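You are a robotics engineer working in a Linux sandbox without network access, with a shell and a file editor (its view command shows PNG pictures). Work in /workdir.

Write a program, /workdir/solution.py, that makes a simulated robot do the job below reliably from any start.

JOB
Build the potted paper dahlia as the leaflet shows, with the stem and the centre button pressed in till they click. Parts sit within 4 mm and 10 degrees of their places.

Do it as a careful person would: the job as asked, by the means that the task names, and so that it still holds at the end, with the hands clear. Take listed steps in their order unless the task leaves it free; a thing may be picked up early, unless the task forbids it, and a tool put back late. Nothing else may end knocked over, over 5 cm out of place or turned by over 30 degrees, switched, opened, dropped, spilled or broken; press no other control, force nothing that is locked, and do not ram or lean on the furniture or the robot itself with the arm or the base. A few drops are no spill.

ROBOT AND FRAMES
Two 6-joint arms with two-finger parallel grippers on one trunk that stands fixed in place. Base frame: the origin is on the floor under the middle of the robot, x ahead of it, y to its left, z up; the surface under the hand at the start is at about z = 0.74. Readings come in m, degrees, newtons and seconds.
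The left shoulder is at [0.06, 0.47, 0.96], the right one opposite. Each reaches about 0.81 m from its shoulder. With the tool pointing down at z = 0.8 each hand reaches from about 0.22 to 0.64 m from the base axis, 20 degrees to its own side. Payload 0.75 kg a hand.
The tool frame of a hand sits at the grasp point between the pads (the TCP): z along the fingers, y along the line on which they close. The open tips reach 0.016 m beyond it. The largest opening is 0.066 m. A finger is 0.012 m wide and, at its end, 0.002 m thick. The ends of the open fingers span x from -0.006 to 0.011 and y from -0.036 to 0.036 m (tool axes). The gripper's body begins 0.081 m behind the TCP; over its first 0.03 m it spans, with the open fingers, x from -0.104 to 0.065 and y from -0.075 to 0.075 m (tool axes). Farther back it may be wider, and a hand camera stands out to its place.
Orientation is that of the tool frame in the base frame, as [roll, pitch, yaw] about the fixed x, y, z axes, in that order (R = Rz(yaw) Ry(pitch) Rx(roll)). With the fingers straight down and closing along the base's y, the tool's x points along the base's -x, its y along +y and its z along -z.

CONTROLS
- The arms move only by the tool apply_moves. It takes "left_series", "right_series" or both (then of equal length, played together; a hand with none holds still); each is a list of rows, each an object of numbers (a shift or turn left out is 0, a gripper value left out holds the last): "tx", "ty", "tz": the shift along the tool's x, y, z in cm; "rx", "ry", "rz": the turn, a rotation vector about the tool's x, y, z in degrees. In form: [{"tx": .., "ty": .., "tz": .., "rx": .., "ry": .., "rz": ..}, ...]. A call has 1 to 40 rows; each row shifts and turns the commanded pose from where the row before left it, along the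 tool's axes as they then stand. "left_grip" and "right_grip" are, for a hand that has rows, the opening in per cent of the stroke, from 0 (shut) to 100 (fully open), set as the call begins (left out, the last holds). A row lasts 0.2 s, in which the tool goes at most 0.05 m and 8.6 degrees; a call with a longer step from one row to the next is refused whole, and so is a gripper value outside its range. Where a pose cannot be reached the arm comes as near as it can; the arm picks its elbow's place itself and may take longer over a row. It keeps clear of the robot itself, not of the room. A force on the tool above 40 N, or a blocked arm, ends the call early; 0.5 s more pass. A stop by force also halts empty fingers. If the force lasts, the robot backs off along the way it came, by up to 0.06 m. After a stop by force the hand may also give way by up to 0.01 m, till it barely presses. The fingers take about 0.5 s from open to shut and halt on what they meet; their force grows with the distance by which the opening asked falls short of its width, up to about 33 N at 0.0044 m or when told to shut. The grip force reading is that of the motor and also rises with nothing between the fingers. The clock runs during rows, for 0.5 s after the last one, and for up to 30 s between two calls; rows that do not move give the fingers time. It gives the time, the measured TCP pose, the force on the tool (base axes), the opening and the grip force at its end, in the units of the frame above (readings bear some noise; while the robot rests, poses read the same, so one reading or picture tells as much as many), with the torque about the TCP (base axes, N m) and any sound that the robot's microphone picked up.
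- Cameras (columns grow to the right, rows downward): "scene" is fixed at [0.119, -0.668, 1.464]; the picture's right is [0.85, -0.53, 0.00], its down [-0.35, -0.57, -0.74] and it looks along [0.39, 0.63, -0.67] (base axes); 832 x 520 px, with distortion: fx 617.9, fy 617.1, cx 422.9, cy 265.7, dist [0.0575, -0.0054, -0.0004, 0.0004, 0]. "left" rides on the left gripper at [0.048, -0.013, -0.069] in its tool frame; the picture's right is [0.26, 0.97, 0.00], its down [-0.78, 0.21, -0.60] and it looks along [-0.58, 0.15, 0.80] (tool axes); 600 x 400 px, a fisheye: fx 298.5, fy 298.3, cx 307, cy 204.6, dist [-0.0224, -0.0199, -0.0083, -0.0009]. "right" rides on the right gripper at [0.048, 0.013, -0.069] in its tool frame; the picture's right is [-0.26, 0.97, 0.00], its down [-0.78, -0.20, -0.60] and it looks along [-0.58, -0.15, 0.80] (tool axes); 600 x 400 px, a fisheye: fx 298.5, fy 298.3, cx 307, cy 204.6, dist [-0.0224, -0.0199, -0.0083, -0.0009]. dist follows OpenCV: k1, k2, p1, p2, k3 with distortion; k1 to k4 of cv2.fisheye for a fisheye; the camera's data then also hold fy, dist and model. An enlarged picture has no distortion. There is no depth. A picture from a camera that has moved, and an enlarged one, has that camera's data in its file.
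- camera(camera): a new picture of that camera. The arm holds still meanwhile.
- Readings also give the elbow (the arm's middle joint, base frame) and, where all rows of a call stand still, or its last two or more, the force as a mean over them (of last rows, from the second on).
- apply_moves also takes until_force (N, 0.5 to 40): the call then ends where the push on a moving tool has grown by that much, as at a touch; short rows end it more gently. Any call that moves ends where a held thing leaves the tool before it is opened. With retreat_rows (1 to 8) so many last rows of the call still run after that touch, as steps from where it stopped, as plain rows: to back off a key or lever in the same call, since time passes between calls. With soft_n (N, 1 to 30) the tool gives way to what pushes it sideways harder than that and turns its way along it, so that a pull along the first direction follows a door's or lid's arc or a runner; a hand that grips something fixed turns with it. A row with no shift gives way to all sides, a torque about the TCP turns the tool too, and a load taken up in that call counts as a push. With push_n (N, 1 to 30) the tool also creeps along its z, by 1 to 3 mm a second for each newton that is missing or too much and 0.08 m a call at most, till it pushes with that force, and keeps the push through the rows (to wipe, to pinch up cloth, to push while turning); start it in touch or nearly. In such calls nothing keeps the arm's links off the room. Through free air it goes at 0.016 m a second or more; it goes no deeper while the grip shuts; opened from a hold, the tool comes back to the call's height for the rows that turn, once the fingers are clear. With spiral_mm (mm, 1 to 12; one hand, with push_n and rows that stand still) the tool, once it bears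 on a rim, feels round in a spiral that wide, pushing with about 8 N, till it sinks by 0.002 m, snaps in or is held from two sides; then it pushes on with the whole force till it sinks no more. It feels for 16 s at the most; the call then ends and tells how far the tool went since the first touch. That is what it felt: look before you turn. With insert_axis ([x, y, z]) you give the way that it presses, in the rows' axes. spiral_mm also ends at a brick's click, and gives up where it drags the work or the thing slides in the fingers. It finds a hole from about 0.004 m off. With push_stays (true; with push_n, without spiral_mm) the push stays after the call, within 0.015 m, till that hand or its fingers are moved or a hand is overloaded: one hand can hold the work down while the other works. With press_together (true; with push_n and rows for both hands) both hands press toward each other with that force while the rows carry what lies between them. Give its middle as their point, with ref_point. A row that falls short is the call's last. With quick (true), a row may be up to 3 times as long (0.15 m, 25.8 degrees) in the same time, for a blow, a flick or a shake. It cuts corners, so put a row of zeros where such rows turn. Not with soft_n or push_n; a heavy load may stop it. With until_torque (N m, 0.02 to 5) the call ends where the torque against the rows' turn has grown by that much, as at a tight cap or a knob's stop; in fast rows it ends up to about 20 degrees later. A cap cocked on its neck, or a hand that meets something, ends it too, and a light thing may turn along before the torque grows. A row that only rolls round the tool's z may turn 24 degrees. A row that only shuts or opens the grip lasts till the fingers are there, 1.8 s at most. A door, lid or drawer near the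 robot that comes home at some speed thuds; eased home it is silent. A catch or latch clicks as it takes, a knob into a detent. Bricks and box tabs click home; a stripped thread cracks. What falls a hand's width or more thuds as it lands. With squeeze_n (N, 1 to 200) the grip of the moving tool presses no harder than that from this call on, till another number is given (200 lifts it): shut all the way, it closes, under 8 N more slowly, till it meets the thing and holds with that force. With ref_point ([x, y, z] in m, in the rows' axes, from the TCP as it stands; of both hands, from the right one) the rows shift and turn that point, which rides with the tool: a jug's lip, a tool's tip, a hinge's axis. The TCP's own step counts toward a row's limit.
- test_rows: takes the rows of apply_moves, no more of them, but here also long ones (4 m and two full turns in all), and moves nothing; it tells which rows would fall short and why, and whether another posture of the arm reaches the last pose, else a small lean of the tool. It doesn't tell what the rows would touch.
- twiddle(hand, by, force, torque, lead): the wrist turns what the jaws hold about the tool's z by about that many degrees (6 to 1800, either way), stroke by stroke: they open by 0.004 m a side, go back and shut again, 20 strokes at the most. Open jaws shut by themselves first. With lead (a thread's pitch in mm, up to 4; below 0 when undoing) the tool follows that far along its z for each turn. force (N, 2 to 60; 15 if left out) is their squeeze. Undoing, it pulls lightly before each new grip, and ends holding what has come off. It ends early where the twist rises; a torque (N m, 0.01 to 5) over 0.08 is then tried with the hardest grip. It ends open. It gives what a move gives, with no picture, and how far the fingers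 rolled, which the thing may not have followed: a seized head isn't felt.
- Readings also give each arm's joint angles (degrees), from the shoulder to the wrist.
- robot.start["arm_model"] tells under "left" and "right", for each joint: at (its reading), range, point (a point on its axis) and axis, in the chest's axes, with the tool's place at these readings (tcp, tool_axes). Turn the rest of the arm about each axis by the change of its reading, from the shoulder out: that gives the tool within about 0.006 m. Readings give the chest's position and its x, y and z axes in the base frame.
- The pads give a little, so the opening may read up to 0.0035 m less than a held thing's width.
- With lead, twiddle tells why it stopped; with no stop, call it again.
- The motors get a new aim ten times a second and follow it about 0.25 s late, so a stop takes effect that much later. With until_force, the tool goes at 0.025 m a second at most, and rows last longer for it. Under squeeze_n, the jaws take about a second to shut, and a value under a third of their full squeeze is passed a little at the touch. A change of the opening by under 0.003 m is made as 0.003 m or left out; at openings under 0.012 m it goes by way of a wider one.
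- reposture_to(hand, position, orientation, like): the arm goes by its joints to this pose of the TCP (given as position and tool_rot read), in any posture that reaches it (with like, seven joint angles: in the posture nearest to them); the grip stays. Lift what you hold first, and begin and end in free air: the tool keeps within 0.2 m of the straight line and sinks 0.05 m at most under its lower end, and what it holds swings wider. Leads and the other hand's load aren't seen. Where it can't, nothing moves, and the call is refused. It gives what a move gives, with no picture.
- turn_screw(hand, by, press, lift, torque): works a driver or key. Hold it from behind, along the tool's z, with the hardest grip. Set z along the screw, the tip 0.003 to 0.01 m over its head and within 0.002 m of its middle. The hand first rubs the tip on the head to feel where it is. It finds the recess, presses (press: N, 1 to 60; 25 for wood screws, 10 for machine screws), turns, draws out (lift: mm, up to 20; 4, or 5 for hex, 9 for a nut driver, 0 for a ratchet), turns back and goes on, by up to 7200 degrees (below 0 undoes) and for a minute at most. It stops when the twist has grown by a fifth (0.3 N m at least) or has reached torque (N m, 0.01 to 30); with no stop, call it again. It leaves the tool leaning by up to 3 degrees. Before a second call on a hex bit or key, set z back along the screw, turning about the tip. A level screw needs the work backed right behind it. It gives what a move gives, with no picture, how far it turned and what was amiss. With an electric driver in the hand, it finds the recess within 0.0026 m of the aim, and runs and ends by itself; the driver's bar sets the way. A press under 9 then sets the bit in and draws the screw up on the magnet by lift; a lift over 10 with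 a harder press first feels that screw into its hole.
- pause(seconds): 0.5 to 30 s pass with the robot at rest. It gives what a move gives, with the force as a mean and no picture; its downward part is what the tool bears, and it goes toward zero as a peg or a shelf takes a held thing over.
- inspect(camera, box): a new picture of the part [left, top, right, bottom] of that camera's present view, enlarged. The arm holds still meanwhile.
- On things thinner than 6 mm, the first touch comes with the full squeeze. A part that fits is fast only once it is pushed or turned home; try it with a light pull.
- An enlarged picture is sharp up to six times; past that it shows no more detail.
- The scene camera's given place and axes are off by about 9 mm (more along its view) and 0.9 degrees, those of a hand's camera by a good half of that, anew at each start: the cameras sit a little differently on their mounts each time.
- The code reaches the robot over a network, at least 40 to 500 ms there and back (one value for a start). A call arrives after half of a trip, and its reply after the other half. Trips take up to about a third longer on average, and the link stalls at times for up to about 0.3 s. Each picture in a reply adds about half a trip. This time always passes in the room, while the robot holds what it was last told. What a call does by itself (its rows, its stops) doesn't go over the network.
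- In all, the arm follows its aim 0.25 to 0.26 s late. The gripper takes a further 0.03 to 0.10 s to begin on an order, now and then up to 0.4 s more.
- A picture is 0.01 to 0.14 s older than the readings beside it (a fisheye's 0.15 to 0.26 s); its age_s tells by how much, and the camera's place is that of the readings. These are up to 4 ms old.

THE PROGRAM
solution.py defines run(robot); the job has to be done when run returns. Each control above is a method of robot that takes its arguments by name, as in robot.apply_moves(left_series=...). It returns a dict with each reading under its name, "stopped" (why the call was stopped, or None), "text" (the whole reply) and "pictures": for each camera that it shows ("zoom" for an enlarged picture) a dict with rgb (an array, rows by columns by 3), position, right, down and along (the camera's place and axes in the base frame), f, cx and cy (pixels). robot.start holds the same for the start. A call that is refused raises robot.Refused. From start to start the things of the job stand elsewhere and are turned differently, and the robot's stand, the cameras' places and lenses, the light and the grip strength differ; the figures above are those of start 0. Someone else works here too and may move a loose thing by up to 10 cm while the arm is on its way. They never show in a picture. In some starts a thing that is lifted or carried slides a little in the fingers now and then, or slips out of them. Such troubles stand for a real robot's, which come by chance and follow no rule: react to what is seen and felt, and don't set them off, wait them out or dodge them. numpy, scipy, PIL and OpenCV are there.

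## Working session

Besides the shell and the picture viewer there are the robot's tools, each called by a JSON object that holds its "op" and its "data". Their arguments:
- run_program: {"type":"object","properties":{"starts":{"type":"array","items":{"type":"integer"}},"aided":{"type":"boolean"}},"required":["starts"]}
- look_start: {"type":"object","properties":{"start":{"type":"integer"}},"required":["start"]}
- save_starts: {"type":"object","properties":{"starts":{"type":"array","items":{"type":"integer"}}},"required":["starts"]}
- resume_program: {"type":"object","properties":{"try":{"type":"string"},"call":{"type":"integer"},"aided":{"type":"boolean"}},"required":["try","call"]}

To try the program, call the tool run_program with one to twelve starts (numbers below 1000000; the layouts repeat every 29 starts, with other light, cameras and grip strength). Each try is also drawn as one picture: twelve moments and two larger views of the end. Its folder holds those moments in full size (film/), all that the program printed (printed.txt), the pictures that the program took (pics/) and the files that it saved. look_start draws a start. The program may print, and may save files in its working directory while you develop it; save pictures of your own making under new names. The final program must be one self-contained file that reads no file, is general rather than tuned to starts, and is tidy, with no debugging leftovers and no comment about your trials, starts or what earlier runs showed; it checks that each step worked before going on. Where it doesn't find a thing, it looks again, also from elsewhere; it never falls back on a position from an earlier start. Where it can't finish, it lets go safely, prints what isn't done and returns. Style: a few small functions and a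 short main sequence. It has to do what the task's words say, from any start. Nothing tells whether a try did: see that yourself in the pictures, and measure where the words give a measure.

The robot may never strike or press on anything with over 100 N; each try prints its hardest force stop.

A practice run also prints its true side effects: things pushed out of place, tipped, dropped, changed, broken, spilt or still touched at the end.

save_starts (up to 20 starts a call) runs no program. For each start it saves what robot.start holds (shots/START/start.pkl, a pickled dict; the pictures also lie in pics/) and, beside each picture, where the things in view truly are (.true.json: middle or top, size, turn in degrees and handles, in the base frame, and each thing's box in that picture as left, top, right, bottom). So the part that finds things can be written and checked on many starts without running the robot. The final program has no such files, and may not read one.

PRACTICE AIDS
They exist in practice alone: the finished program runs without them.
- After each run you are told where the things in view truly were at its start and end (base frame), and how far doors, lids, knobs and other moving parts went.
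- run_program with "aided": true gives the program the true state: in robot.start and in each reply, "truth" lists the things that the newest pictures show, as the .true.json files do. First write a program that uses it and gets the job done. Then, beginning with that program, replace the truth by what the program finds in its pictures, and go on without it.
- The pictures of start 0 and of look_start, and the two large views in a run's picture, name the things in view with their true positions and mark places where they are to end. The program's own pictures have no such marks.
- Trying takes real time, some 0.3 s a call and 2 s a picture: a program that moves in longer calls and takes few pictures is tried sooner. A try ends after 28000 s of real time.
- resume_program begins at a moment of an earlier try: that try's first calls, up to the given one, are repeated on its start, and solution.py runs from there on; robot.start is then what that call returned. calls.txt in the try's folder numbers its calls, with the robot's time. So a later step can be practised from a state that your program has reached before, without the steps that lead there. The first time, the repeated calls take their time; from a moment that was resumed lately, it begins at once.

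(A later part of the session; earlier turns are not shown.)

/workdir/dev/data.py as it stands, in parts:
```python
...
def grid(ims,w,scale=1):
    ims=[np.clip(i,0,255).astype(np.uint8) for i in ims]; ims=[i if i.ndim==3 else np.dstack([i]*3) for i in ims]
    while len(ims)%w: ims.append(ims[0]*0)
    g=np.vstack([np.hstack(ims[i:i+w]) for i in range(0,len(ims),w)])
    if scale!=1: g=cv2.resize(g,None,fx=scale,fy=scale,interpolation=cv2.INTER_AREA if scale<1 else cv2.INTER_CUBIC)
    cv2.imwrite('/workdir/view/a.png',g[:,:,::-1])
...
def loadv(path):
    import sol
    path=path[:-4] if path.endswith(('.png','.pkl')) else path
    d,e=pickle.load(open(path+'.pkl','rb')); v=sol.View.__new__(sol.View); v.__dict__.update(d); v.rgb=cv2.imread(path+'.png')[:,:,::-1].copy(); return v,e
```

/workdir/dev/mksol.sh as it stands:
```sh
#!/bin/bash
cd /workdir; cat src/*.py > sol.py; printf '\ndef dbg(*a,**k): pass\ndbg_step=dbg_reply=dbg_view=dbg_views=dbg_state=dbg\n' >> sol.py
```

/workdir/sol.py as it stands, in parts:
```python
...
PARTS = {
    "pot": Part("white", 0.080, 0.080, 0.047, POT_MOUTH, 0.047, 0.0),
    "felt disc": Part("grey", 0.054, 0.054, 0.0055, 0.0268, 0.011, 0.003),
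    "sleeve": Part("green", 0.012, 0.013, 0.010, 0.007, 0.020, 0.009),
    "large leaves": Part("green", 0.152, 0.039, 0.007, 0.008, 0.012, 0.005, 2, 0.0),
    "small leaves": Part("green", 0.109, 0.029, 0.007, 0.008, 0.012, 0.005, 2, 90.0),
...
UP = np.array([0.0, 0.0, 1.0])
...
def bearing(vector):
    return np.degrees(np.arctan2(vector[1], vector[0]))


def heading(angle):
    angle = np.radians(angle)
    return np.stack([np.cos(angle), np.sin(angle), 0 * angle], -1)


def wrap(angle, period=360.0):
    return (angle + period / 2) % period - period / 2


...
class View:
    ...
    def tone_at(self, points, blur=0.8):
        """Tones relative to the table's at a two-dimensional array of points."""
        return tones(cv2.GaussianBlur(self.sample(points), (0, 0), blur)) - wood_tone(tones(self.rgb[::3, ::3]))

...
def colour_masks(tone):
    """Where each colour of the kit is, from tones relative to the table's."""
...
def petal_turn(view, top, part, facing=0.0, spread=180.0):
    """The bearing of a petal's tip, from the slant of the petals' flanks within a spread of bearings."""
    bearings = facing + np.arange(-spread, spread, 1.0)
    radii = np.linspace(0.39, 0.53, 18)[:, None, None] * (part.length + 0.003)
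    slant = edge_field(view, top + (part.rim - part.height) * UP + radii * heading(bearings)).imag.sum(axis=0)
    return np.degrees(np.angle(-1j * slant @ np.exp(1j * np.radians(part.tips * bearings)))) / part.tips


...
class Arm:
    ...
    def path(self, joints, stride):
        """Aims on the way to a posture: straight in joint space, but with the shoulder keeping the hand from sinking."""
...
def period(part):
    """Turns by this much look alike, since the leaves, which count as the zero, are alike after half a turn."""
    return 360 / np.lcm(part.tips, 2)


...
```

```bash
cd /workdir && cat src/60_plan.py src/70_bench.py
```

```text
# ---------------------------------------------------------------- room for the hand

# the hand as balls (x, y, z, radius) in tool axes: fingers, body, wrist and the two cameras
HAND_BALLS = np.array([(0, y * 0.024, -0.02, 0.014) for y in (-1, 1)] + [(0, y * 0.032, -0.055, 0.022) for y in (-1, 1)]
                      + [(0, y * 0.025, -0.1, 0.029) for y in (-2, -1, 0, 1, 2)] + [(0, 0, -0.15, 0.042), (0, 0, -0.2, 0.042)]
                      + [(-0.05, 0, -0.115, 0.024), (-0.09, -0.01, -0.117, 0.025), (-0.09, 0.01, -0.117, 0.025), (0.05, 0, -0.08, 0.027)])
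DECK_FRONT, DECK_TOP = 0.181, 0.836  # the robot's own deck, which it keeps clear of
SKEWS = [sign * skew for skew in range(5, 93, 3) for sign in (1, -1)]
TIGHT = 10.0  # the strain of a stance in which the hand may brush something
Stance = namedtuple("Stance", "strain arm azimuth tilt")


def clearance(arm, joints, columns):
    """How far hand and forearm stay from upright columns (x, y, radius, top) when they come down to a posture."""
    read, elbow = forward(arm.hand, joints)
    balls = apply(read, HAND_BALLS[:, :3])
    if np.any(np.hypot(np.maximum(balls[:, 0] - DECK_FRONT, 0), np.maximum(balls[:, 2] - DECK_TOP, 0)) < HAND_BALLS[:, 3]):
        return -1.0
    points = apply(arm.pose_at(joints), HAND_BALLS[:, :3] - PINCH)
    points = np.vstack([points, np.linspace(points[10], elbow, 7)[1:]])
    beside = np.maximum(apart(points[:, None], columns[:, :3]) - columns[:, 2], 0)
    above = np.maximum(points[:, 2:] - columns[:, 3], 0)
    return np.min(np.hypot(beside, above) - np.r_[HAND_BALLS[:, 3], [0.042] * 6][:, None])


def at_travel(arm, pose):
    return arm.above(pose, TRAVEL - pose[2, 3])


def strain(arm, pose, columns):
    """How awkward it is to come straight down to a pose; infinite if the arm can't or has no room."""
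    low, high = arm.solve(pose, SLACK), arm.solve(raised(pose, 0.05 if pose[2, 3] < SOIL + 0.1 else 1.01 - pose[2, 3]), SLACK)
    room = -1.0 if low is None or high is None else clearance(arm, low, columns)
    top = arm.solve(at_travel(arm, pose), 0.7 * SLACK) if room > -0.003 else None
    if top is None or abs(low - top).max() > 100:
        return np.inf
    tight = TIGHT + (0.007 - room) * 600 if room < 0.007 else max(0, 0.025 - room) * 60
    return tight + max(0, 45 - min(low[2], high[2])) / 25 + max(0, 35 - min(low[4], high[4])) / 20


def stances(arms, point, tilts, columns):
    """The ways in which a hand can come straight down to a point, best first."""
    found = []
    for arm, tilt, skew in product(arms, tilts, SKEWS):
        stance = Stance(abs(abs(skew) - 28) / 80 + abs(tilt - 30) / 15, arm, bearing(point - shoulder(arm.hand)) + skew, tilt)
        awkward = strain(arm, posed(stance, point), columns)
        if awkward < np.inf:
            found.append(stance._replace(strain=stance.strain + awkward))
    return sorted(found, key=lambda stance: stance.strain)


def posed(stance, point):
    return frame(point, hand_rotation(stance.azimuth, stance.tilt))


def skew_side(stance, point):
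    """The wrist has to roll nearly a full turn to get from one side to the other."""
    return wrap(stance.azimuth - bearing(point - shoulder(stance.arm.hand))) > 0


def pinch_point(thing):
    return thing.position + (PARTS[thing.name].pinch - PARTS[thing.name].height) * UP


def period(part):
    """Turns by this much look alike, since the leaves, which count as the zero, are alike after half a turn."""
    return 360 / np.lcm(part.tips, 2)


def last_layer(name):
    return len(ORDER) - 1 - ORDER[::-1].index(name)


def overlap(columns, others, margin):
    return np.any(apart(columns[:, None], others) < columns[:, 2:3] + others[:, 2] + margin)


def footprint(thing):
    """A part as upright columns."""
    part = PARTS[thing.name]
    spots = np.linspace(-0.5, 0.5, 7) * (part.length - part.width) if part.tips == 2 else [0.0]
    return np.array([[*(thing.position + spot * heading(thing.turn))[:2], part.width / 2 + 0.003, thing.position[2] + max(0, part.rim - part.height)]
                     for spot in spots])


# ---------------------------------------------------------------- what is where, and which way to take it

# x, y (to the hand's own side), z, skew and tilt of the poses from which the table is surveyed
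LOOKOUTS = [(0.30, 0.14, 1.03, -20, 26), (0.38, 0.30, 1.06, -55, 42), (0.55, 0.28, 1.03, -25, 32), (0.45, 0.08, 1.04, -45, 40),
            (0.32, 0.12, 1.03, 60, 24), (0.36, 0.02, 1.06, 25, 44), (0.53, 0.12, 1.03, 50, 30), (0.48, 0.28, 1.03, 20, 40),
            (0.28, 0.28, 1.03, 35, 35)]
THREADING_TILTS = (30, 35, 26, 40, 21)
TILTS = (*THREADING_TILTS, 44, 14)
GUIDED = 0.074  # how far a hand can go down the stem before its camera comes near the top


def perch(arm, x, y, z, skew, tilt):
    point = np.array([x, -SIDE[arm.hand] * y, z])
    return frame(point, hand_rotation(bearing(point - shoulder(arm.hand)) - SIDE[arm.hand] * skew, tilt))


def resting(arm):
    return perch(arm, 0.25, 0.42, 1.05, -25 if arm.aim[5] > 0 else 25, 20)


class Bench:
    """The robot's arms and all that is known of the table."""

    def __init__(self, robot):
        self.arms = [Arm(robot, hand) for hand in SIDE]
        self.loose, self.built, self.views = [], [], []
        self.pot = self.holder = self.leaflet = self.turn = None
        self.planted = self.clicked = False
        for arm in self.arms:
            arm.reset(arm.solve(resting(arm)))

    def rest(self, arm):
        if apart(arm.pose[:3, 3], resting(arm)[:3, 3]) > 0.03:
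            if arm.pose[2, 3] < TRAVEL - 0.012:
                arm.lift(arm.pose, TRAVEL - arm.pose[2, 3])
            arm.swing(resting(arm))

    def go_above(self, arm, pose):
        self.rest(self.other(arm))
        arm.swing(at_travel(arm, pose))

    def find_pot(self, arm):
        """Looks for the pot with one hand."""
        seen = []
        for lookout in (LOOKOUTS[0], LOOKOUTS[4], LOOKOUTS[8]):
            arm.swing(perch(arm, *lookout))
            seen += sightings(arm.look())
        self.pot = next((thing.position for thing in gather(seen) if thing.name == "pot"), self.pot)

    def other(self, arm):
        return self.arms[arm is self.arms[0]]

    def survey(self):
        """Looks at the table from all sides and finds everything anew; the first time it also calibrates the arms."""
        shots = []
        for arm in self.arms:
            arm.grip(FULL_OPENING)
            for lookout in LOOKOUTS:
                arm.swing(perch(arm, *lookout))
                shots.append((arm, arm.robot.camera(camera=arm.hand)["pictures"][arm.hand]))
            self.rest(arm)
        if not self.views:
            calibrate(self.arms, shots)
        self.views = [arm.view_of(picture) for arm, picture in shots]
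        dbg_views('survey', self.views)
        things = [thing for thing in gather([s for view in self.views for s in sightings(view)]) if thing.votes > 2]
        wanted = ORDER[len(self.built):]
        self.loose = [thing for name in set(wanted) for thing in [t for t in things if t.name == name][:wanted.count(name)]]
        if self.leaflet is None:
            self.leaflet = leaflet_columns(self.views)
        if self.planted:
            stem = find_upright_stem(self.views, self.pot, 0.16, [max(self.stack, STEM_TOP - 0.06) + 0.004, STEM_TOP - 0.004])
            self.pot = self.pot if stem is None else np.r_[stem[1, :2], PLASTER]
        else:
            self.pot = next((thing.position for thing in things if thing.name == "pot"), None)
            stem = find_upright_stem(self.views, np.array([0.5, 0.05]), 0.4, TABLE + np.array([0.07, 0.12, 0.17, 0.21]))
            self.holder = None if stem is None else np.r_[stem[1, :2], TABLE]
        dbg('survey', self.pot, self.holder, *[f'\n   {t.name} {t.position * 1000} {t.turn:.0f} {t.votes}' for t in things])
        if stem is None or self.pot is None:
            raise Mishap("the stem or the pot is not to be seen")

    @property
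    def top(self):
        return np.r_[self.pot[:2], STEM_TOP]

    @property
    def stack(self):
        return SOIL + sum(PARTS[name].height for name in self.built)

    def fixtures(self):
        stem = [] if self.planted else [[*self.holder[:2], 0.008, TABLE + 0.23]]
        return np.vstack([self.leaflet, [*self.holder[:2], 0.04, TABLE + 0.037], *stem])

    def flower(self, layers):
        """The pot and the stem with so many layers, as upright columns."""
        columns, top = [[*self.pot[:2], 0.046, TABLE + 0.05], [*self.pot[:2], 0.008, STEM_TOP]], SOIL
        for name in ORDER[:layers]:
            top += PARTS[name].height
            columns.extend(footprint(Thing(name, np.r_[self.pot[:2], top], self.turn + PARTS[name].turn, 0)))
        return np.array(columns)

    @property
    def finished(self):
        return self.clicked and self.built == ORDER

    @property
    def layers(self):
        return len(self.built) if self.planted else None

    def obstacles(self, thing, layers):
        """All but this part that stands about with so many layers on the stem, or with the stem still in its holder."""
        others = [footprint(t) for t in self.loose if t.name in ORDER[layers:] and apart(t.position, thing.position) > 0.001]
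        if layers is None:
            return np.vstack([self.fixtures(), self.flower(0)[:1], *others])
        return np.vstack([self.fixtures()[:len(self.leaflet) + 1], self.flower(layers), *others])

    def ways_to(self, thing, tilts, layers):
        """Stances to take a loose part or to put it down."""
        if layers and overlap(footprint(thing), self.flower(layers)[2:], 0.003):
            return []
        return stances(self.arms, pinch_point(thing), tilts, self.obstacles(thing, layers))

    def release_point(self, layer):
        """Where the fingertips let go of a layer."""
        seat = SOIL + sum(PARTS[name].height for name in ORDER[:layer])
        return np.r_[self.pot[:2], max(seat + PARTS[ORDER[layer]].pinch + 0.003, STEM_TOP - GUIDED)]

    def route(self, thing, layer):
        """The best pair of stances to take a part and to thread it as that layer, turned as the leaflet shows; None if there is none."""
        part, point = PARTS[thing.name], self.release_point(layer)
        puts = stances(self.arms, point, THREADING_TILTS, self.leaflet)
        routes = []
        for take in self.ways_to(thing, THREADING_TILTS, layer):
            for put in puts:
                off = wrap(thing.turn + put.azimuth - take.azimuth - self.turn - part.turn, period(part)) if part.tips else 0.0
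                if put.arm is take.arm and put.tilt == take.tilt and abs(off) < 1.6 and take.strain + put.strain < TIGHT:
                    roll = skew_side(take, thing.position) != skew_side(put, point)
                    routes.append((take.strain + put.strain + 1.5 * roll, take, put))
        return min(routes, key=lambda route: route[0], default=None)

    def next_part(self):
        """The loose part that goes on next, with its route."""
        layer = len(self.built)
        choices = [(thing, self.route(thing, layer)) for thing in self.loose if thing.name == ORDER[layer]]
        if not choices:
            raise Mishap(f"the {ORDER[layer]} is not to be seen")
        return min(choices, key=lambda choice: choice[1][0] if choice[1] else np.inf)

    def choose_turn(self):
        """Turns the flower so that both pairs of leaves are easy to put on, and else as the leaflet does."""
        scores = {}
        for self.turn in range(0, 180, 15):
            routes = [self.route(thing, ORDER.index(thing.name)) for thing in self.loose if PARTS[thing.name].tips == 2]
            scores[self.turn] = sum(route[0] if route else 10.0 for route in routes) + abs(self.turn - 90) / 200
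        self.turn = min(scores, key=scores.get)

    def hemmed_in(self, thing):
        """Whether the growing flower would leave the hands no room at a part."""
        return all(way.strain >= TIGHT for way in self.ways_to(thing, TILTS, last_layer(thing.name)))

    def better_place(self, thing):
        """Stances to take a part and to put it down where it has a route to the stem, and the part as it lies there; None if there are none."""
        layer, obstacles = last_layer(thing.name), self.obstacles(thing, self.layers)
        threaders = [put.arm for put in stances(self.arms, self.release_point(layer), THREADING_TILTS, self.leaflet)[:1]]
        takes = {(way.arm, way.tilt): way for way in self.ways_to(thing, TILTS, self.layers)[::-1]}
        for take in sorted(takes.values(), key=lambda way: way.strain)[:3]:
            spots = np.array(list(product(np.arange(0.26, 0.57, 0.025), np.arange(-0.3, 0.31, 0.025), thing.position[2:])))
            costs = apart(spots, thing.position) + 3 * np.maximum(0.19 - apart(spots, self.pot), 0)
            costs += sum(5 * np.maximum(apart(spots, shoulder(arm.hand)) - 0.57, 0) for arm in [take.arm, *threaders])
            spots = [s for s in spots[np.argsort(costs)] if not overlap(np.array([[*s[:2], PARTS[thing.name].width / 2]]), obstacles, 0.012)]
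            for spot in spots[:25]:
                drops = stances([take.arm], pinch_point(thing._replace(position=spot)), [take.tilt], obstacles)
                for drop in drops[:24:4] if PARTS[thing.name].tips == 2 else drops[:1]:
                    moved = thing._replace(position=spot, turn=thing.turn + drop.azimuth - take.azimuth)
                    if drop.strain < TIGHT and not overlap(footprint(moved), obstacles, 0.008) and self.route(moved, layer):
                        return take, drop, moved
        return None
```

```bash
cd /workdir && cat src/80_steps.py src/90_main.py; cat dev/dbg.py dev/e19.py dev/build.sh dev/show.sh
```

```text
# ---------------------------------------------------------------- the stem

STEM_GRIP = frame((-0.004, 0, 0.008))  # from the stem's axis to the fingertips
STEM_TILT, STEM_GRIP_HEIGHT, HOLDER_FLOOR = 64, 0.092, 0.008


def holds(arm, width):
    return -0.006 < arm.reading("finger_gap") - width < 0.003


def stem_stance(bench, point):
    low = np.vstack([bench.fixtures()[:-1], bench.flower(0)[:1], *map(footprint, bench.loose)])
    ways = [way for way in stances(bench.arms[:1], point, [STEM_TILT], low) if not skew_side(way, point)]
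    if not ways:
        raise Mishap("the hand has no room for the stem")
    return ways[0]


def find_stem_top(arm, guess):
    view = arm.zoom(guess, 0.03)
    found, shows = find_circles(view, guess, 0.016, (STEM_FLAT,), bright=True)
    dbg_view('top', view, guess=guess, found=found, shows=shows, off=(found - guess) * 1000)
    if shows < 1.0:
        raise Mishap("the stem's top is not in its place")
    return found


def take_stem(bench):
    """Draws the stem from its holder; gives the arm that has it."""
    point = bench.holder + (HOLDER_FLOOR + STEM_GRIP_HEIGHT) * UP
    stance = stem_stance(bench, point)
    arm = stance.arm
    bench.go_above(arm, posed(stance, point) @ STEM_GRIP)
    arm.grip(FULL_OPENING)
    find_stem_top(arm, bench.holder + (HOLDER_FLOOR + STEM_LENGTH) * UP)
    arm.lower(posed(stance, point + 0.03 * UP) @ STEM_GRIP)
    view = arm.look()
    ends, width, shows = trace_stem(view, point - 0.04 * UP, point + 0.04 * UP, 0.012)
    dbg_view('stem', view, ends=ends, width=width, shows=shows)
    if shows < 0.6:
        raise Mishap("the stem is not in its place")
    low, high = view.eye + (ends - view.eye) * 1.97 * STEM_RADIUS / width
    grasp = posed(stance, low + (high - low) * (point - low)[2] / (high - low)[2]) @ STEM_GRIP
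    arm.lower(grasp)
    arm.grip(0.0, squeeze_n=200)
    if not holds(arm, 2 * STEM_RADIUS):
        raise Mishap("the fingers missed the stem")
    arm.origin = grasp
    arm.lift(grasp, 0.1)
    return arm


def sight_stem(bench, watcher, skew):
    """Looks at the hole from one side: which way is sideways, and how far the stem's foot is off and the stem leans that way."""
    azimuth = bearing(bench.pot - shoulder(watcher.hand)) + skew
    watcher.swing(at_travel(watcher, frame(bench.pot - 0.14 * heading(azimuth), hand_rotation(azimuth, 44))))
    view = watcher.zoom(bench.pot + 0.025 * UP, 0.05)
    hole, round_ = find_circles(view, bench.pot, 0.014, (POT_MOUTH,))
    ends, _, shows = trace_stem(view, hole + 0.034 * UP, hole + 0.074 * UP, 0.014)
    dbg_view('hole', view, hole=hole, round=round_, ends=ends, shows=shows)
    sideways = unit(np.cross(UP, hole - view.eye))
    low, high = (ends - hole) @ sideways
    return (sideways[:2], low - (high - low) / 4, (high - low) / 0.04) if round_ > 0.9 and shows > 0.6 else None


def enter_hole(bench, arm):
    """Sets the held stem into the hole, guided by the other hand's camera; gives the pose for its foot in the hole's mouth, or None."""
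    stance, watcher = stem_stance(bench, bench.pot + (STEM_GRIP_HEIGHT - STEM_DEPTH) * UP), bench.other(arm)
    pose = posed(stance, bench.pot + STEM_GRIP_HEIGHT * UP) @ STEM_GRIP
    hold = np.linalg.inv(pose) @ frame(bench.pot)
    bench.rest(watcher)
    arm.swing(raised(pose, 0.06))
    arm.focus = hold[:3, 3]
    arm.lower(raised(pose, 0.026))
    sights = []
    for skew in np.array([30, -30]) * np.sign(watcher.aim[5] * SIDE[watcher.hand]):
        sight = sight_stem(bench, watcher, skew)
        if sight is None:
            return None
        sights.append((sight[0], sight[0] @ (arm.pose @ hold)[:2, 3] - sight[1], sight[2]))
    sideways, places, leans = map(np.array, zip(*sights))
    hole = np.r_[np.linalg.solve(sideways, places), PLASTER]
    upright = turn(np.degrees(np.cross(np.r_[np.linalg.solve(sideways, leans), 0], UP)))
    pose = frame(hole, upright @ (arm.pose @ hold)[:3, :3]) @ np.linalg.inv(hold)
    dbg('hole', (hole - bench.pot) * 1000, turn_of(upright))
    arm.lift(raised(pose, 0.03), 0.02)
    for height in (0.012, 0.005, -0.002, -0.008):
        miss = arm.lower(raised(pose, height))
    dbg('entry', miss * 1000)
    return frame(miss * (1, 1, 0)) @ pose if miss[2] < 0.004 else None


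def plant_stem(bench):
    arm = take_stem(bench)
    for _ in range(4):
        pose = enter_hole(bench, arm)
        if pose is not None:
            break
        arm.lift(arm.pose, 0.06)
        bench.find_pot(bench.other(arm))
    else:
        raise Mishap("the stem does not enter the hole")
    bench.planted, bench.pot, arm.origin, snaps = True, apply(pose, arm.focus), None, arm.snaps
    arm.lower(raised(pose, 0.005 - STEM_DEPTH))
    if arm.snaps == snaps:
        arm.press(0.016)
    bench.clicked = arm.snaps > snaps
    dbg('planted', bench.clicked, arm.miss(pose) * 1000)
    arm.release(FULL_OPENING)
    bench.rest(bench.other(arm))


def look_at_top(bench, stance):
    """Finds the planted stem with an empty hand, in the posture in which that hand is going to work there."""
    bench.go_above(stance.arm, posed(stance, bench.top))
    stance.arm.grip(0.04)
    bench.pot = np.r_[find_stem_top(stance.arm, bench.top)[:2], PLASTER]


def press_home(bench):
    """Presses on the stem or on the button from above, with the fingertips nearly shut."""
    stance = stances(bench.arms, bench.top, THREADING_TILTS, bench.leaflet)[0]
    arm, snaps = stance.arm, stance.arm.snaps
    if bench.built:
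        bench.go_above(arm, posed(stance, bench.top))
        arm.grip(0.04)
        view = arm.zoom(bench.top, 0.03)
        top, shows = find_circles(view, bench.top + 0.004 * UP, 0.012, (PARTS["button"].hub,))
        dbg_view('cap', view, guess=bench.top, found=top, shows=shows)
        if shows < 1.0:
            raise Mishap("the button is not on the stem")
        top = top + 0.006 * UP
    else:
        look_at_top(bench, stance)
        top = bench.top
    arm.grip(0.005 if bench.built else 0.002)
    arm.lower(posed(stance, top + 0.003 * UP))
    arm.press(0.014)
    bench.clicked = arm.snaps > snaps
    dbg('pressed', bench.clicked, (arm.pose[:3, 3] - top) * 1000)
    arm.lift(arm.pose, TRAVEL - arm.pose[2, 3])
    if not bench.clicked:
        raise Mishap("there was no click")


# ---------------------------------------------------------------- the layers

def measure_hold(view, part, hold):
    """The pose of a held part's top in the hand, brought up to date by a picture."""
    guess = view.hand @ hold
    top, shows = find_hub(view, part, guess[:3, 3], 0.005, 0.005)
    foot, through = find_circles(view, top - (part.height - 0.0006) * UP, 0.003, (BORE,), [top - 0.0006 * UP])
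    dbg_view('hold', view, top=top, shows=shows, foot=foot, through=through, moved=(top - guess[:3, 3]) * 1000, at=apply(np.linalg.inv(view.hand), top) * 1000)
    if shows < 1.0:
        raise Mishap("a part is not held as it should be")
    lean = np.cross(guess[:3, 2], unit(top - foot)) if through > 1.25 else np.zeros(3)
    return np.linalg.inv(view.hand) @ frame(top, turn(np.degrees(lean)) @ guess[:3, :3])


def measure_turn(arm, part, hold):
    """The same for the part's turn."""
    if not part.tips:
        return hold
    view = arm.zoom((arm.pose @ hold)[:3, 3], 0.65 * part.length)
    held = view.hand @ hold
    found = petal_turn(view, held[:3, 3], part, bearing(view.hand[:3, 2]), 60) if part.tips > 2 else bearing(held[:3, 0])
    off = wrap(found - bearing(held[:3, 0]), 360 / part.tips)
    dbg_view('petals', view, top=held[:3, 3], turn=bearing(held[:3, 0]), off=off)
    return hold @ frame(rotation=about_z(off))


def take(bench, thing, stance):
    """Takes a loose part by its hub and lifts it; gives the pose of its top in the hand, with x toward a tip."""
    arm, part = stance.arm, PARTS[thing.name]
    bench.go_above(arm, posed(stance, pinch_point(thing)))
    arm.grip(2 * part.hub + 0.007)
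    arm.lower(posed(stance, pinch_point(thing) + 0.026 * UP))
    view = arm.zoom(thing.position, part.hub + 0.015)
    top, shows = find_hub(view, part, thing.position, 0.008, 0.004)
    dbg_view('hover', view, name=thing.name, top=top, shows=shows, off=(top - thing.position) * 1000)
    if shows < 1.3:
        raise Mishap(f"the {thing.name} is not in its place")
    grasp = posed(stance, pinch_point(thing._replace(position=top)))
    arm.lower(grasp)
    arm.grip(0.0, squeeze_n=10)
    hold = np.linalg.inv(arm.pose) @ frame(top, about_z(thing.turn))
    dbg('gripped', arm.reading('finger_gap'), (arm.pose - grasp)[:3, 3] * 1000)
    if not holds(arm, 2 * part.hub):
        raise Mishap(f"the fingers missed the {thing.name}")
    arm.origin = grasp
    arm.lift(grasp, 0.04)
    hold = measure_turn(arm, part, measure_hold(arm.zoom((arm.pose @ hold)[:3, 3], part.hub + 0.008), part, hold))
    arm.lift(grasp, TRAVEL - grasp[2, 3])
    return hold


def put_down(bench, arm, pose):
    opening = arm.reading("finger_gap") + 0.006
    bench.go_above(arm, pose)
    arm.lower(pose)
    arm.release(opening)


def relocate(bench, thing):
    """Moves a part to where it has a route to the stem; tells whether there is a way to do that."""
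    plan = bench.better_place(thing)
    if plan:
        taking, dropping, moved = plan
        dbg('=== relocate', thing.name, taking.arm.hand, *taking[2:], taking.strain, moved.position)
        hold = take(bench, thing, taking)
        pose = posed(dropping, pinch_point(moved))
        pose = raised(pose, moved.position[2] - (pose @ hold)[2, 3])
        put_down(bench, taking.arm, pose)
        moved = moved._replace(position=(pose @ hold)[:3, 3], turn=bearing((pose @ hold)[:3, 0]))
        bench.loose = [moved if t is thing else t for t in bench.loose]
    return plan is not None


def make_room(bench):
    for thing in bench.loose:
        if bench.hemmed_in(thing):
            relocate(bench, thing)


def threading_turn(bench, arm, part, hold, stance):
    """The turn for a held part that is right for the flower and nearest to the planned stance."""
    planned = bearing((posed(stance, bench.pot) @ hold)[:3, 0])
    turns = bench.turn + part.turn + np.arange(0, 360, period(part)) if part.tips else planned + np.arange(-30, 31, 10)
    top = bench.release_point(len(bench.built)) + (part.height - part.pinch) * UP
    scores = {right + off: strain(arm, frame(top, about_z(right + off)) @ np.linalg.inv(hold), bench.leaflet) + abs(wrap(right - planned)) / 60 + abs(off) / 3
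              for right in turns for off in (0, -2, 2, -4, 4)}
    dbg('turn', planned, min(scores, key=scores.get), min(scores.values()))
    if min(scores.values()) == np.inf:
        raise Mishap("the part lies turned too far in the fingers")
    return min(scores, key=scores.get)


def enter_bore(bench, arm, part, hold, pose):
    """Sets a held part on the stem's tip; gives the hand's pose for the part's foot level with the tip, and the hold."""
    for _ in range(4):
        arm.lower(raised(pose, 0.011))
        view = arm.zoom((arm.pose @ hold)[:3, 3], part.hub + 0.008)
        hold = measure_hold(view, part, hold)
        mouths = apply(view.hand @ hold, [(0, 0, -0.0006), (0, 0, 0.0006 - part.height)])
        found, shows = find_circles(view, bench.top - 0.0007 * UP, 0.003, (STEM_FLAT, STEM_RADIUS), mouths)
        dbg_view('bore', view, ends=mouths, top=bench.top, found=found, shows=shows, d=(found - bench.top) * 1000)
        arm.focus = apply(hold, -part.height * UP)
        pose = frame(bench.top - apply(pose, arm.focus)) @ pose
        arm.lower(raised(pose, 0.002))
        miss = arm.lower(raised(pose, -0.006))
        dbg('entry', miss * 1000)
        if miss[2] < 0.0033:
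            return pose, hold
        arm.lift(pose, 0.028)
    raise Mishap("a part does not go on the stem")


def thread(bench, thing, taking, putting):
    """Puts a part on the stem as the next layer."""
    arm, part = taking.arm, PARTS[thing.name]
    dbg('=== thread', thing.name, arm.hand, *taking[2:], *putting[2:], taking.strain, putting.strain)
    look_at_top(bench, putting)
    hold = take(bench, thing, taking)
    pose = frame(bench.top + part.height * UP, about_z(threading_turn(bench, arm, part, hold, putting))) @ np.linalg.inv(hold)
    bench.go_above(arm, pose)
    pose, hold = enter_bore(bench, arm, part, hold, pose)
    snaps, depth = arm.snaps, STEM_TOP + part.pinch - bench.release_point(len(bench.built))[2]
    if thing.name != "button":
        arm.lower(raised(pose, -part.height))
        view = arm.zoom((arm.pose @ hold)[:3, 3], part.hub + 0.008)
        found, shows = find_circles(view, np.r_[(view.hand @ hold)[:2, 3], STEM_TOP], 0.002, (STEM_FLAT,), bright=True)
        dbg_view('in', view, top=bench.top, found=found, shows=shows, d=(found - bench.top) * 1000)
        if shows < 0.8:
            raise Mishap(f"the {thing.name} is not on the stem")
    bench.built, bench.loose, arm.origin = [*bench.built, thing.name], [t for t in bench.loose if t is not thing], None
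    if thing.name == "button":
        bench.clicked = False
        arm.grip(0.0, squeeze_n=200)
        arm.press(0.012)
        bench.clicked = arm.snaps > snaps
    else:
        arm.lower(raised(pose, -depth))
    dbg('release', bench.clicked, wrap(bearing((arm.pose @ hold)[:3, 0]) - bench.turn - part.turn, period(part)) if part.tips else 0, arm.miss(raised(pose, -depth)) * 1000)
    arm.release(2 * part.hub + 0.004)
    dbg_view('seated', arm.zoom(np.r_[bench.top[:2], bench.stack], max(0.03, 0.6 * part.length)), top=np.r_[bench.top[:2], bench.stack], name=thing.name, turn=bench.turn + part.turn)


def add_layer(bench):
    thing, route = bench.next_part()
    if route:
        thread(bench, thing, *route[1:])
    elif not relocate(bench, thing):
        raise Mishap(f"there is no way to the {thing.name}")


# ---------------------------------------------------------------- the job

MISHAPS = 12  # how many are put up with


def clear_hands(bench):
    """Puts back whatever a hand still holds and takes both hands out of the way."""
    for arm in sorted(bench.arms, key=lambda arm: arm.pose[2, 3]):
        arm.reset(arm.joints)
        origin, arm.origin, arm.focus = arm.origin, None, np.zeros(3)
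        if origin is not None and arm.reading("finger_gap") > 0.004:
            arm.lift(arm.pose, TRAVEL - arm.pose[2, 3])
            put_down(bench, arm, origin)
        elif arm.pose[2, 3] < TRAVEL - 0.012:
            arm.release(arm.reading("finger_gap") + 0.006)
    for arm in bench.arms:
        bench.rest(arm)


def build(bench):
    """Carries on from whatever is done already."""
    bench.survey()
    if "large leaves" not in bench.built:
        bench.choose_turn()
    dbg_state(bench, 'surveyed')
    if not bench.planted:
        make_room(bench)
        plant_stem(bench)
        dbg_state(bench, 'planted')
    if not bench.clicked:
        press_home(bench)
    make_room(bench)
    while bench.built != ORDER:
        add_layer(bench)
        dbg_state(bench, str(len(bench.built)))
    if not bench.clicked:
        press_home(bench)


def run(robot):
    bench = Bench(robot)
    for attempt in range(MISHAPS + 2):
        try:
            clear_hands(bench)
            if bench.finished or attempt >= MISHAPS:
                break
            build(bench)
        except (Mishap, robot.Refused) as mishap:
            print(f"Starting over, because {mishap}.")
            dbg('MISHAP', mishap)
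    missing = ["the stem"] * (not bench.planted) + ORDER[len(bench.built):] + ["the last click"] * (not bench.clicked)
    print("The dahlia is built." if bench.finished else f"Not done: {', '.join(missing)}.")


import pickle, os, time
from PIL import Image
np.set_printoptions(precision=2, suppress=True, linewidth=200)
COUNT = [0]
def dbg(*o):
    with open('out.txt', 'a') as f: print('%.0f' % Arm.reply['time'], *[('%.4g' % x if isinstance(x, (float, np.floating)) else x) for x in o], file=f)
def dbg_step(arm, pose):
    with open('steps.txt', 'a') as f: print('%.1f' % arm.reply['time'], arm.hand[0], '%.1f' % (pose[2, 3] * 1000), arm.miss(pose) * 1000, turn_of(arm.pose[:3,:3] @ pose[:3,:3].T), arm.reading('ft_force'), arm.reading('finger_gap'), file=f)
def dbg_reply(arm):
    if arm.reply['stopped'] or arm.reply.get('heard'): dbg('REPLY', arm.reply['stopped'], arm.reply.get('heard'))
def dbg_view(label, view, quiet=False, **extra):
    COUNT[0] += 1; name = '%03d_%s' % (COUNT[0], label); os.makedirs('v', exist_ok=True)
    Image.fromarray(view.rgb).save('v/' + name + '.png', compress_level=1)
    pickle.dump(({k: v for k, v in view.__dict__.items() if k != 'rgb'}, extra), open('v/' + name + '.pkl', 'wb'))
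    if not quiet: dbg(name, *[x for k, v in extra.items() if k not in ('ends', 'top', 'foot', 'guess', 'hole', 'found') for x in (k, v)])
def dbg_views(label, views):
    for v in views: dbg_view(label, v, True)
def dbg_state(bench, label):
    d = {k: v for k, v in bench.__dict__.items() if k not in ('arms', 'views')}; d['loose'] = [tuple(t) for t in d['loose']]
    arms = [{k: v for k, v in a.__dict__.items() if k != 'robot'} for a in bench.arms]
    pickle.dump((d, arms, Arm.reply['time']), open('state_%s.pkl' % label, 'wb'))
MISHAPS = 4
#!/bin/bash
# usage: dev/build.sh [extra files...]  -> solution.py
cd /workdir; cat src/*.py "$@" > solution.py; python -m py_compile solution.py
#!/bin/bash
# usage: dev/show.sh DIR  -> lines around mishaps
grep -v '^   ' $1/out.txt | sed 's/shows/s/; s/through/thr/; s/  */ /g' | cut -c1-150 | grep -B${2:-3} -E 'MISHAP|stopped' | head -${3:-24}
```

```bash
cd /workdir && ls runs/025_start5 runs/025_start5/v | tr '\n' ' ' | cut -c1-2500; echo; cat dev/data.py; cat dev/t16.py; tail -5 runs/025_start5/printed.txt; tail -3 runs/025_start5/calls.txt
```

```text
runs/025_start5: calls.txt film film.png out.txt pics printed.txt solution.py state_1.pkl state_10.pkl state_11.pkl state_2.pkl state_3.pkl state_4.pkl state_5.pkl state_6.pkl state_7.pkl state_8.pkl state_9.pkl state_planted.pkl state_surveyed.pkl steps.txt v  runs/025_start5/v: 001_survey.pkl 001_survey.png 002_survey.pkl 002_survey.png 003_survey.pkl 003_survey.png 004_survey.pkl 004_survey.png 005_survey.pkl 005_survey.png 006_survey.pkl 006_survey.png 007_survey.pkl 007_survey.png 008_survey.pkl 008_survey.png 009_survey.pkl 009_survey.png 010_survey.pkl 010_survey.png 011_survey.pkl 011_survey.png 012_survey.pkl 012_survey.png 013_survey.pkl 013_survey.png 014_survey.pkl 014_survey.png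 015_survey.pkl 015_survey.png 016_survey.pkl 016_survey.png 017_survey.pkl 017_survey.png 018_survey.pkl 018_survey.png 019_top.pkl 019_top.png 020_stem.pkl 020_stem.png 021_hole.pkl 021_hole.png 022_hole.pkl 022_hole.png 023_top.pkl 023_top.png 024_top.pkl 024_top.png 025_hover.pkl 025_hover.png 026_hold.pkl 026_hold.png 027_hold.pkl 027_hold.png 028_bore.pkl 028_bore.png 029_hold.pkl 029_hold.png 030_bore.pkl 030_bore.png 031_in.pkl 031_in.png 032_seated.pkl 032_seated.png 033_top.pkl 033_top.png 034_hover.pkl 034_hover.png 035_hold.pkl 035_hold.png 036_hold.pkl 036_hold.png 037_bore.pkl 037_bore.png 038_in.pkl 038_in.png 039_seated.pkl 039_seated.png 040_top.pkl 040_top.png 041_hover.pkl 041_hover.png 042_hold.pkl 042_hold.png 043_petals.pkl 043_petals.png 044_hold.pkl 044_hold.png 045_bore.pkl 045_bore.png 046_in.pkl 046_in.png 047_seated.pkl 047_seated.png 048_top.pkl 048_top.png 049_hover.pkl 049_hover.png 050_hold.pkl 050_hold.png 051_hold.pkl 051_hold.png 052_bore.pkl 052_bore.png 053_in.pkl 053_in.png 054_seated.pkl 054_seated.png 055_top.pkl 055_top.png 056_hover.pkl 056_hover.png 057_hold.pkl 057_hold.png 058_petals.pkl 058_petals.png 059_hold.pkl 059_hold.png 060_bore.pkl 060_bore.png 061_in.pkl 061_in.png 062_seated.pkl 062_seated.png 063_top.pkl 063_top.png 064_hover.pkl 064_hover.png 065_hold.pkl 065_hold.png 066_hold.pkl 066_hold.png 067_bore.pkl 067_bore.png 068_in.pkl 068_in.png 069_seated.pkl 069_seated.png 070_top.pkl 070_top.png 071_hover.pkl 071_hover.png 072_hold.pkl 072_hold.png 073_petals.pkl 073_petals.png 074_hold.pkl 074_hold.png 075_bore.pkl 075_bore.png 076_in.pkl 076_in.png 077_seated.pkl 077_seated.png 078_top.pkl 078_top.png 079_hover.pkl 079_hover.png 080_hold.pkl 080_hold.png 081_petals.pkl 081_petals.png 082_hold.pkl 082_hold.png 083

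import sys,json,pickle,glob
sys.path.insert(0,'/workdir')
import cv2,numpy as np
def load(path):
    c=pickle.load(open(path+'.pkl','rb')); c['rgb']=cv2.imread(path+'.png')[:,:,::-1].copy(); return c
def truth(s):
    d={}
    for cam in ('scene','left','right'):
        for t in json.load(open(f'/workdir/shots/{s}/pics/000_{cam}.true.json'))['things']: d[(t['name'],tuple(t['centre']))]=t
    return list(d.values())
def grid(ims,w,scale=1):
    ims=[np.clip(i,0,255).astype(np.uint8) for i in ims]; ims=[i if i.ndim==3 else np.dstack([i]*3) for i in ims]
    while len(ims)%w: ims.append(ims[0]*0)
    g=np.vstack([np.hstack(ims[i:i+w]) for i in range(0,len(ims),w)])
    if scale!=1: g=cv2.resize(g,None,fx=scale,fy=scale,interpolation=cv2.INTER_AREA if scale<1 else cv2.INTER_CUBIC)
    cv2.imwrite('/workdir/view/a.png',g[:,:,::-1])
NAME={'weighted clay pot':'pot','felt soil disc':'felt disc','stem sleeve':'sleeve','large leaf pair':'large leaves','small leaf pair':'small leaves','star calyx':'calyx','crimson petal ring':'crimson ring','dark pink petal ring':'dark pink ring','rose pink petal ring':'rose pink ring','coral petal ring':'coral ring','peach petal ring':'peach ring','cream petal ring':'cream ring','stamen ring':'stamen ring','flower stem':'stem'}
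def survey(run,s,N=9):
    import sol
    class R: start=pickle.load(open(f'/workdir/shots/{s}/start.pkl','rb'))
    arms=[sol.Arm(R,h) for h in sol.SIDE]; shots=[]
    for a in arms:
        for n in range(N):
            c=load(f'/workdir/runs/{run}_start{s}/{a.hand}_{n}'); shots.append((a,c))
    return arms,shots
def plot(series,w=640,h=150,label=''):
    im=np.full((h,w,3),255,np.uint8); lo=min(np.min(s) for s in series); hi=max(np.max(s) for s in series)+1e-9
    Y=lambda v:(h-8-(np.asarray(v)-lo)/(hi-lo)*(h-16)).astype(int)
    if lo<0<hi: cv2.line(im,(0,int(Y(0))),(w,int(Y(0))),(200,200,200))
    for s,c in zip(series,[(0,0,200),(220,0,0),(0,150,0),(200,150,0)]):
        p=np.c_[np.linspace(4,w-4,len(s)).astype(int),Y(s)].astype(np.int32); cv2.polylines(im,[p],False,c,1,cv2.LINE_AA)
        for q in p: cv2.circle(im,tuple(map(int,q)),1,c,-1)
    cv2.putText(im,'%s %.2f..%.2f'%(label,lo,hi),(4,12),0,0.4,(0,0,0)); im[-1]=0; im[:,-1]=0; return im
def loadv(path):
    import sol
    path=path[:-4] if path.endswith(('.png','.pkl')) else path
    d,e=pickle.load(open(path+'.pkl','rb')); v=sol.View.__new__(sol.View); v.__dict__.update(d); v.rgb=cv2.imread(path+'.png')[:,:,::-1].copy(); return v,e
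import sys; sys.path.insert(0,'/workdir/dev'); from data import *
from sol import *
np.set_printoptions(precision=2,suppress=True)
ims=[]
for p in sorted(sum([glob.glob(a) for a in sys.argv[1:]],[])):
    v,e=loadv(p); g=plan_grid(e.get('guess',e.get('top')),0.008,0.0001); im=v.sample(g)
    l=np.log(im+4); im=(l-np.percentile(l,1))/(np.percentile(l,99.5)-np.percentile(l,1))*255
    im=np.ascontiguousarray(im.clip(0,255).astype(np.uint8)); cv2.putText(im,p.split('/')[1][9:]+' '+p.split('/')[-1][:3],(2,12),0,0.4,(255,255,0)); ims.append(im)
grid(ims,8,1.1)
           ~~~~~~~~~~~~^^^^^^^^^^^^^
  File "solution.py", line 476, in pose_at
    return self.base @ forward(self.hand, joints + self.offsets)[0] @ frame(PINCH)
                                          ~~~~~~~^~~~~~~~~~~~~~
TypeError: unsupported operand type(s) for +: 'NoneType' and 'float'
1157 1354.4 s apply_moves
1158 1356.0 s apply_moves
1159 1357.7 s apply_moves
```

```bash
cd /workdir && dev/mksol.sh; cat > dev/t20.py <<'EOF'
import sys; sys.path.insert(0,'/workdir/dev'); from data import *
from sol import *
ims=[]
for p in sorted(sum([glob.glob(a) for a in sys.argv[1:]],[])):
    v,e=loadv(p); name=e.get('name','')
    if name and not PARTS[name].tips: continue
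    im=cv2.resize(v.rgb,(300,300),interpolation=cv2.INTER_AREA); txt=p.split('/')[1][9:]+' '+p.split('/')[-1][:3]
    if name:
        part=PARTS[name]
        if part.tips>2:
            t=petal_turn(v,e['top'],part,bearing(v.hand[:3,2]),75); txt+=' %.1f'%wrap(t-e['turn'],period(part))
    cv2.putText(im,txt,(2,12),0,0.45,(0,0,255)); ims.append(im)
grid(ims,5)
EOF
python dev/t20.py 'runs/025_start5/v/*seated.png' 'runs/025_start6/v/*seated.png' 'runs/025_start5/v/0[45]*petals.png'  'runs/025_start6/v/0[4-7]*petals.png'
```

```text
(no output)
```

View /workdir/view/a.png

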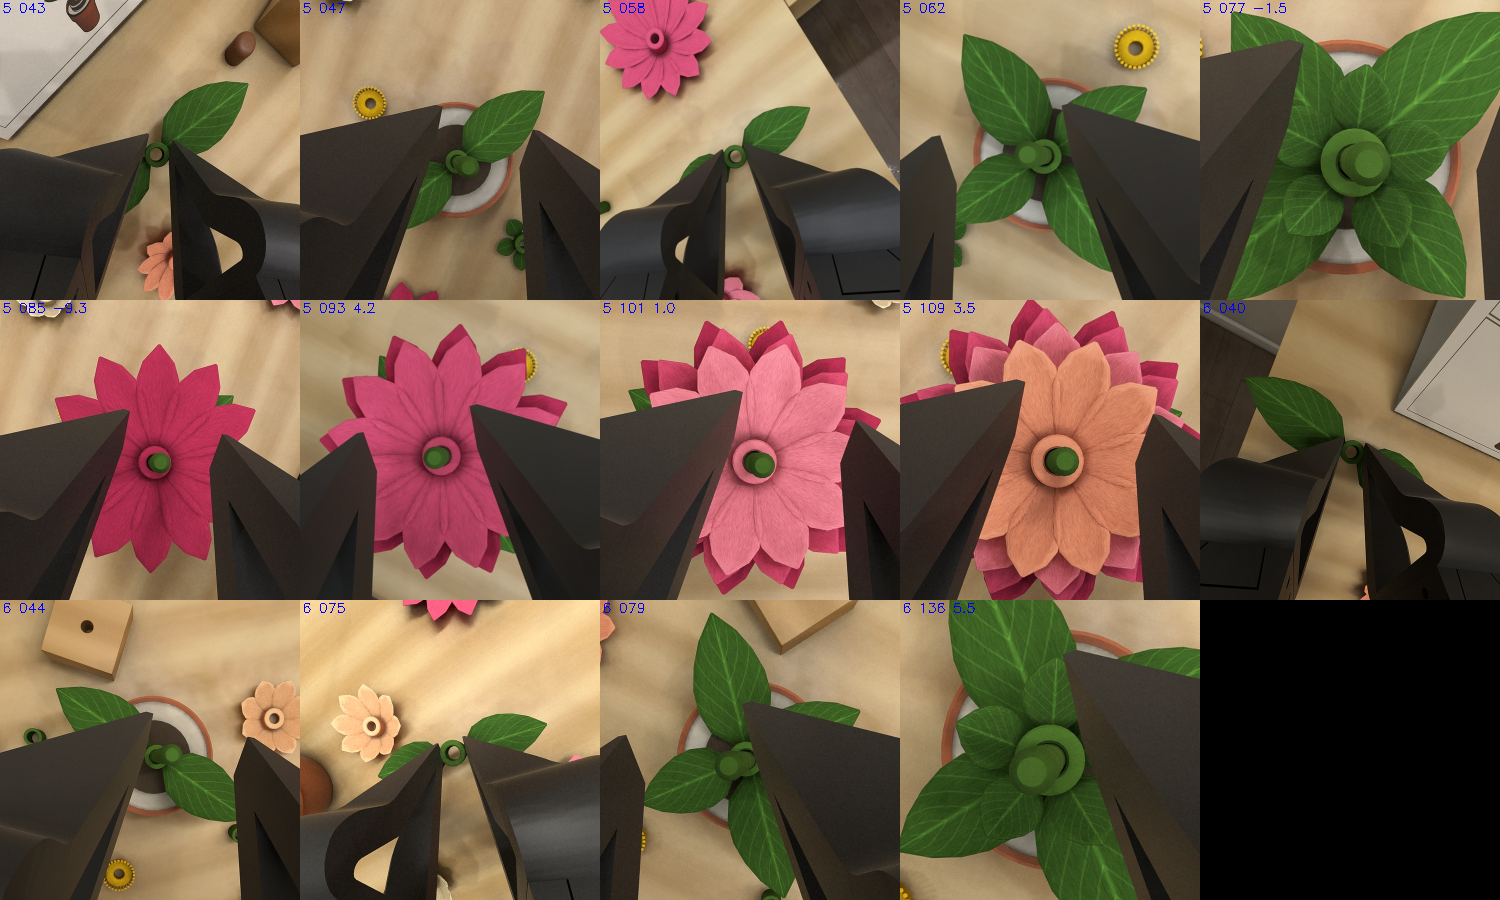

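```bash
cd /workdir && cat > dev/t21.py <<'EOF'
import sys; sys.path.insert(0,'/workdir/dev'); from data import *
from sol import *
np.set_printoptions(precision=2,suppress=True,linewidth=200)
for p,name in (('runs/025_start5/v/043_petals','large leaves'),('runs/025_start6/v/040_petals','large leaves'),('runs/025_start5/v/058_petals','small leaves'),('runs/025_start6/v/075_petals','small leaves')):
    v,e=loadv(p); part=PARTS[name]; top=e['top']+(part.rim-part.height)*UP
    b=e['turn']+np.arange(-180,180,0.25); fr=np.arange(0.1,0.56,0.03)
    for side in (0,180):
        w=[];m=[]
        for f in fr:
            bb=e['turn']+side+np.arange(-50,50,0.25)
            g=colour_masks(v.tone_at(top+f*part.length*np.ones((3,1,1))*heading(bb),0.3))['green'][1]
            w.append(g.sum()/8); m.append((g@bb/max(g.sum(),1))-e['turn']-side if g.any() else np.nan)
        if np.sum(w)>150: print(name,side,'\n',fr,'\n',np.array(w),'\n',np.array(m))
EOF
python dev/t21.py
```

```text
large leaves 180 
 [0.1  0.13 0.16 0.19 0.22 0.25 0.28 0.31 0.34 0.37 0.4  0.43 0.46 0.49 0.52 0.55] 
 [21.5  32.38 37.5  37.   34.12 30.75 26.88 23.5  19.5  16.25 12.5   9.25  5.62  2.25  0.    0.  ] 
 [18.09  9.5   4.87  1.38  1.25  1.12  1.    0.88  0.88  0.88  0.88  0.88  0.75  0.88   nan   nan]
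large leaves 0 
 [0.1  0.13 0.16 0.19 0.22 0.25 0.28 0.31 0.34 0.37 0.4  0.43 0.46 0.49 0.52 0.55] 
 [18.25 27.   31.5  32.38 32.88 30.75 27.   23.88 19.88 16.62 12.88  9.62  6.5   3.    0.    0.  ] 
 [-18.63 -13.12 -10.12  -6.    -2.75  -1.87  -1.88  -2.    -2.    -2.    -2.    -2.    -2.12  -2.12    nan    nan]
small leaves 180 
 [0.1  0.13 0.16 0.19 0.22 0.25 0.28 0.31 0.34 0.37 0.4  0.43 0.46 0.49 0.52 0.55] 
 [ 5.25 19.62 26.25 29.5  30.38 31.   28.5  25.38 21.5  17.75 14.   10.5   7.    3.25  0.    0.  ] 
 [25.38 15.5  11.62  8.13  4.5   1.88  0.38  0.25  0.38  0.38  0.38  0.38  0.38  0.38   nan   nan]
small leaves 180 
 [0.1  0.13 0.16 0.19 0.22 0.25 0.28 0.31 0.34 0.37 0.4  0.43 0.46 0.49 0.52 0.55] 
 [ 1.12  5.88 14.25 18.   19.25 20.12 19.5  19.   17.88 16.88 13.5  10.    6.25  2.75  0.    0.  ] 
 [-40.    29.5   23.88  19.62  15.62  12.75   9.38   6.62   3.5    1.     0.38   0.38   0.38   0.38    nan    nan]
```

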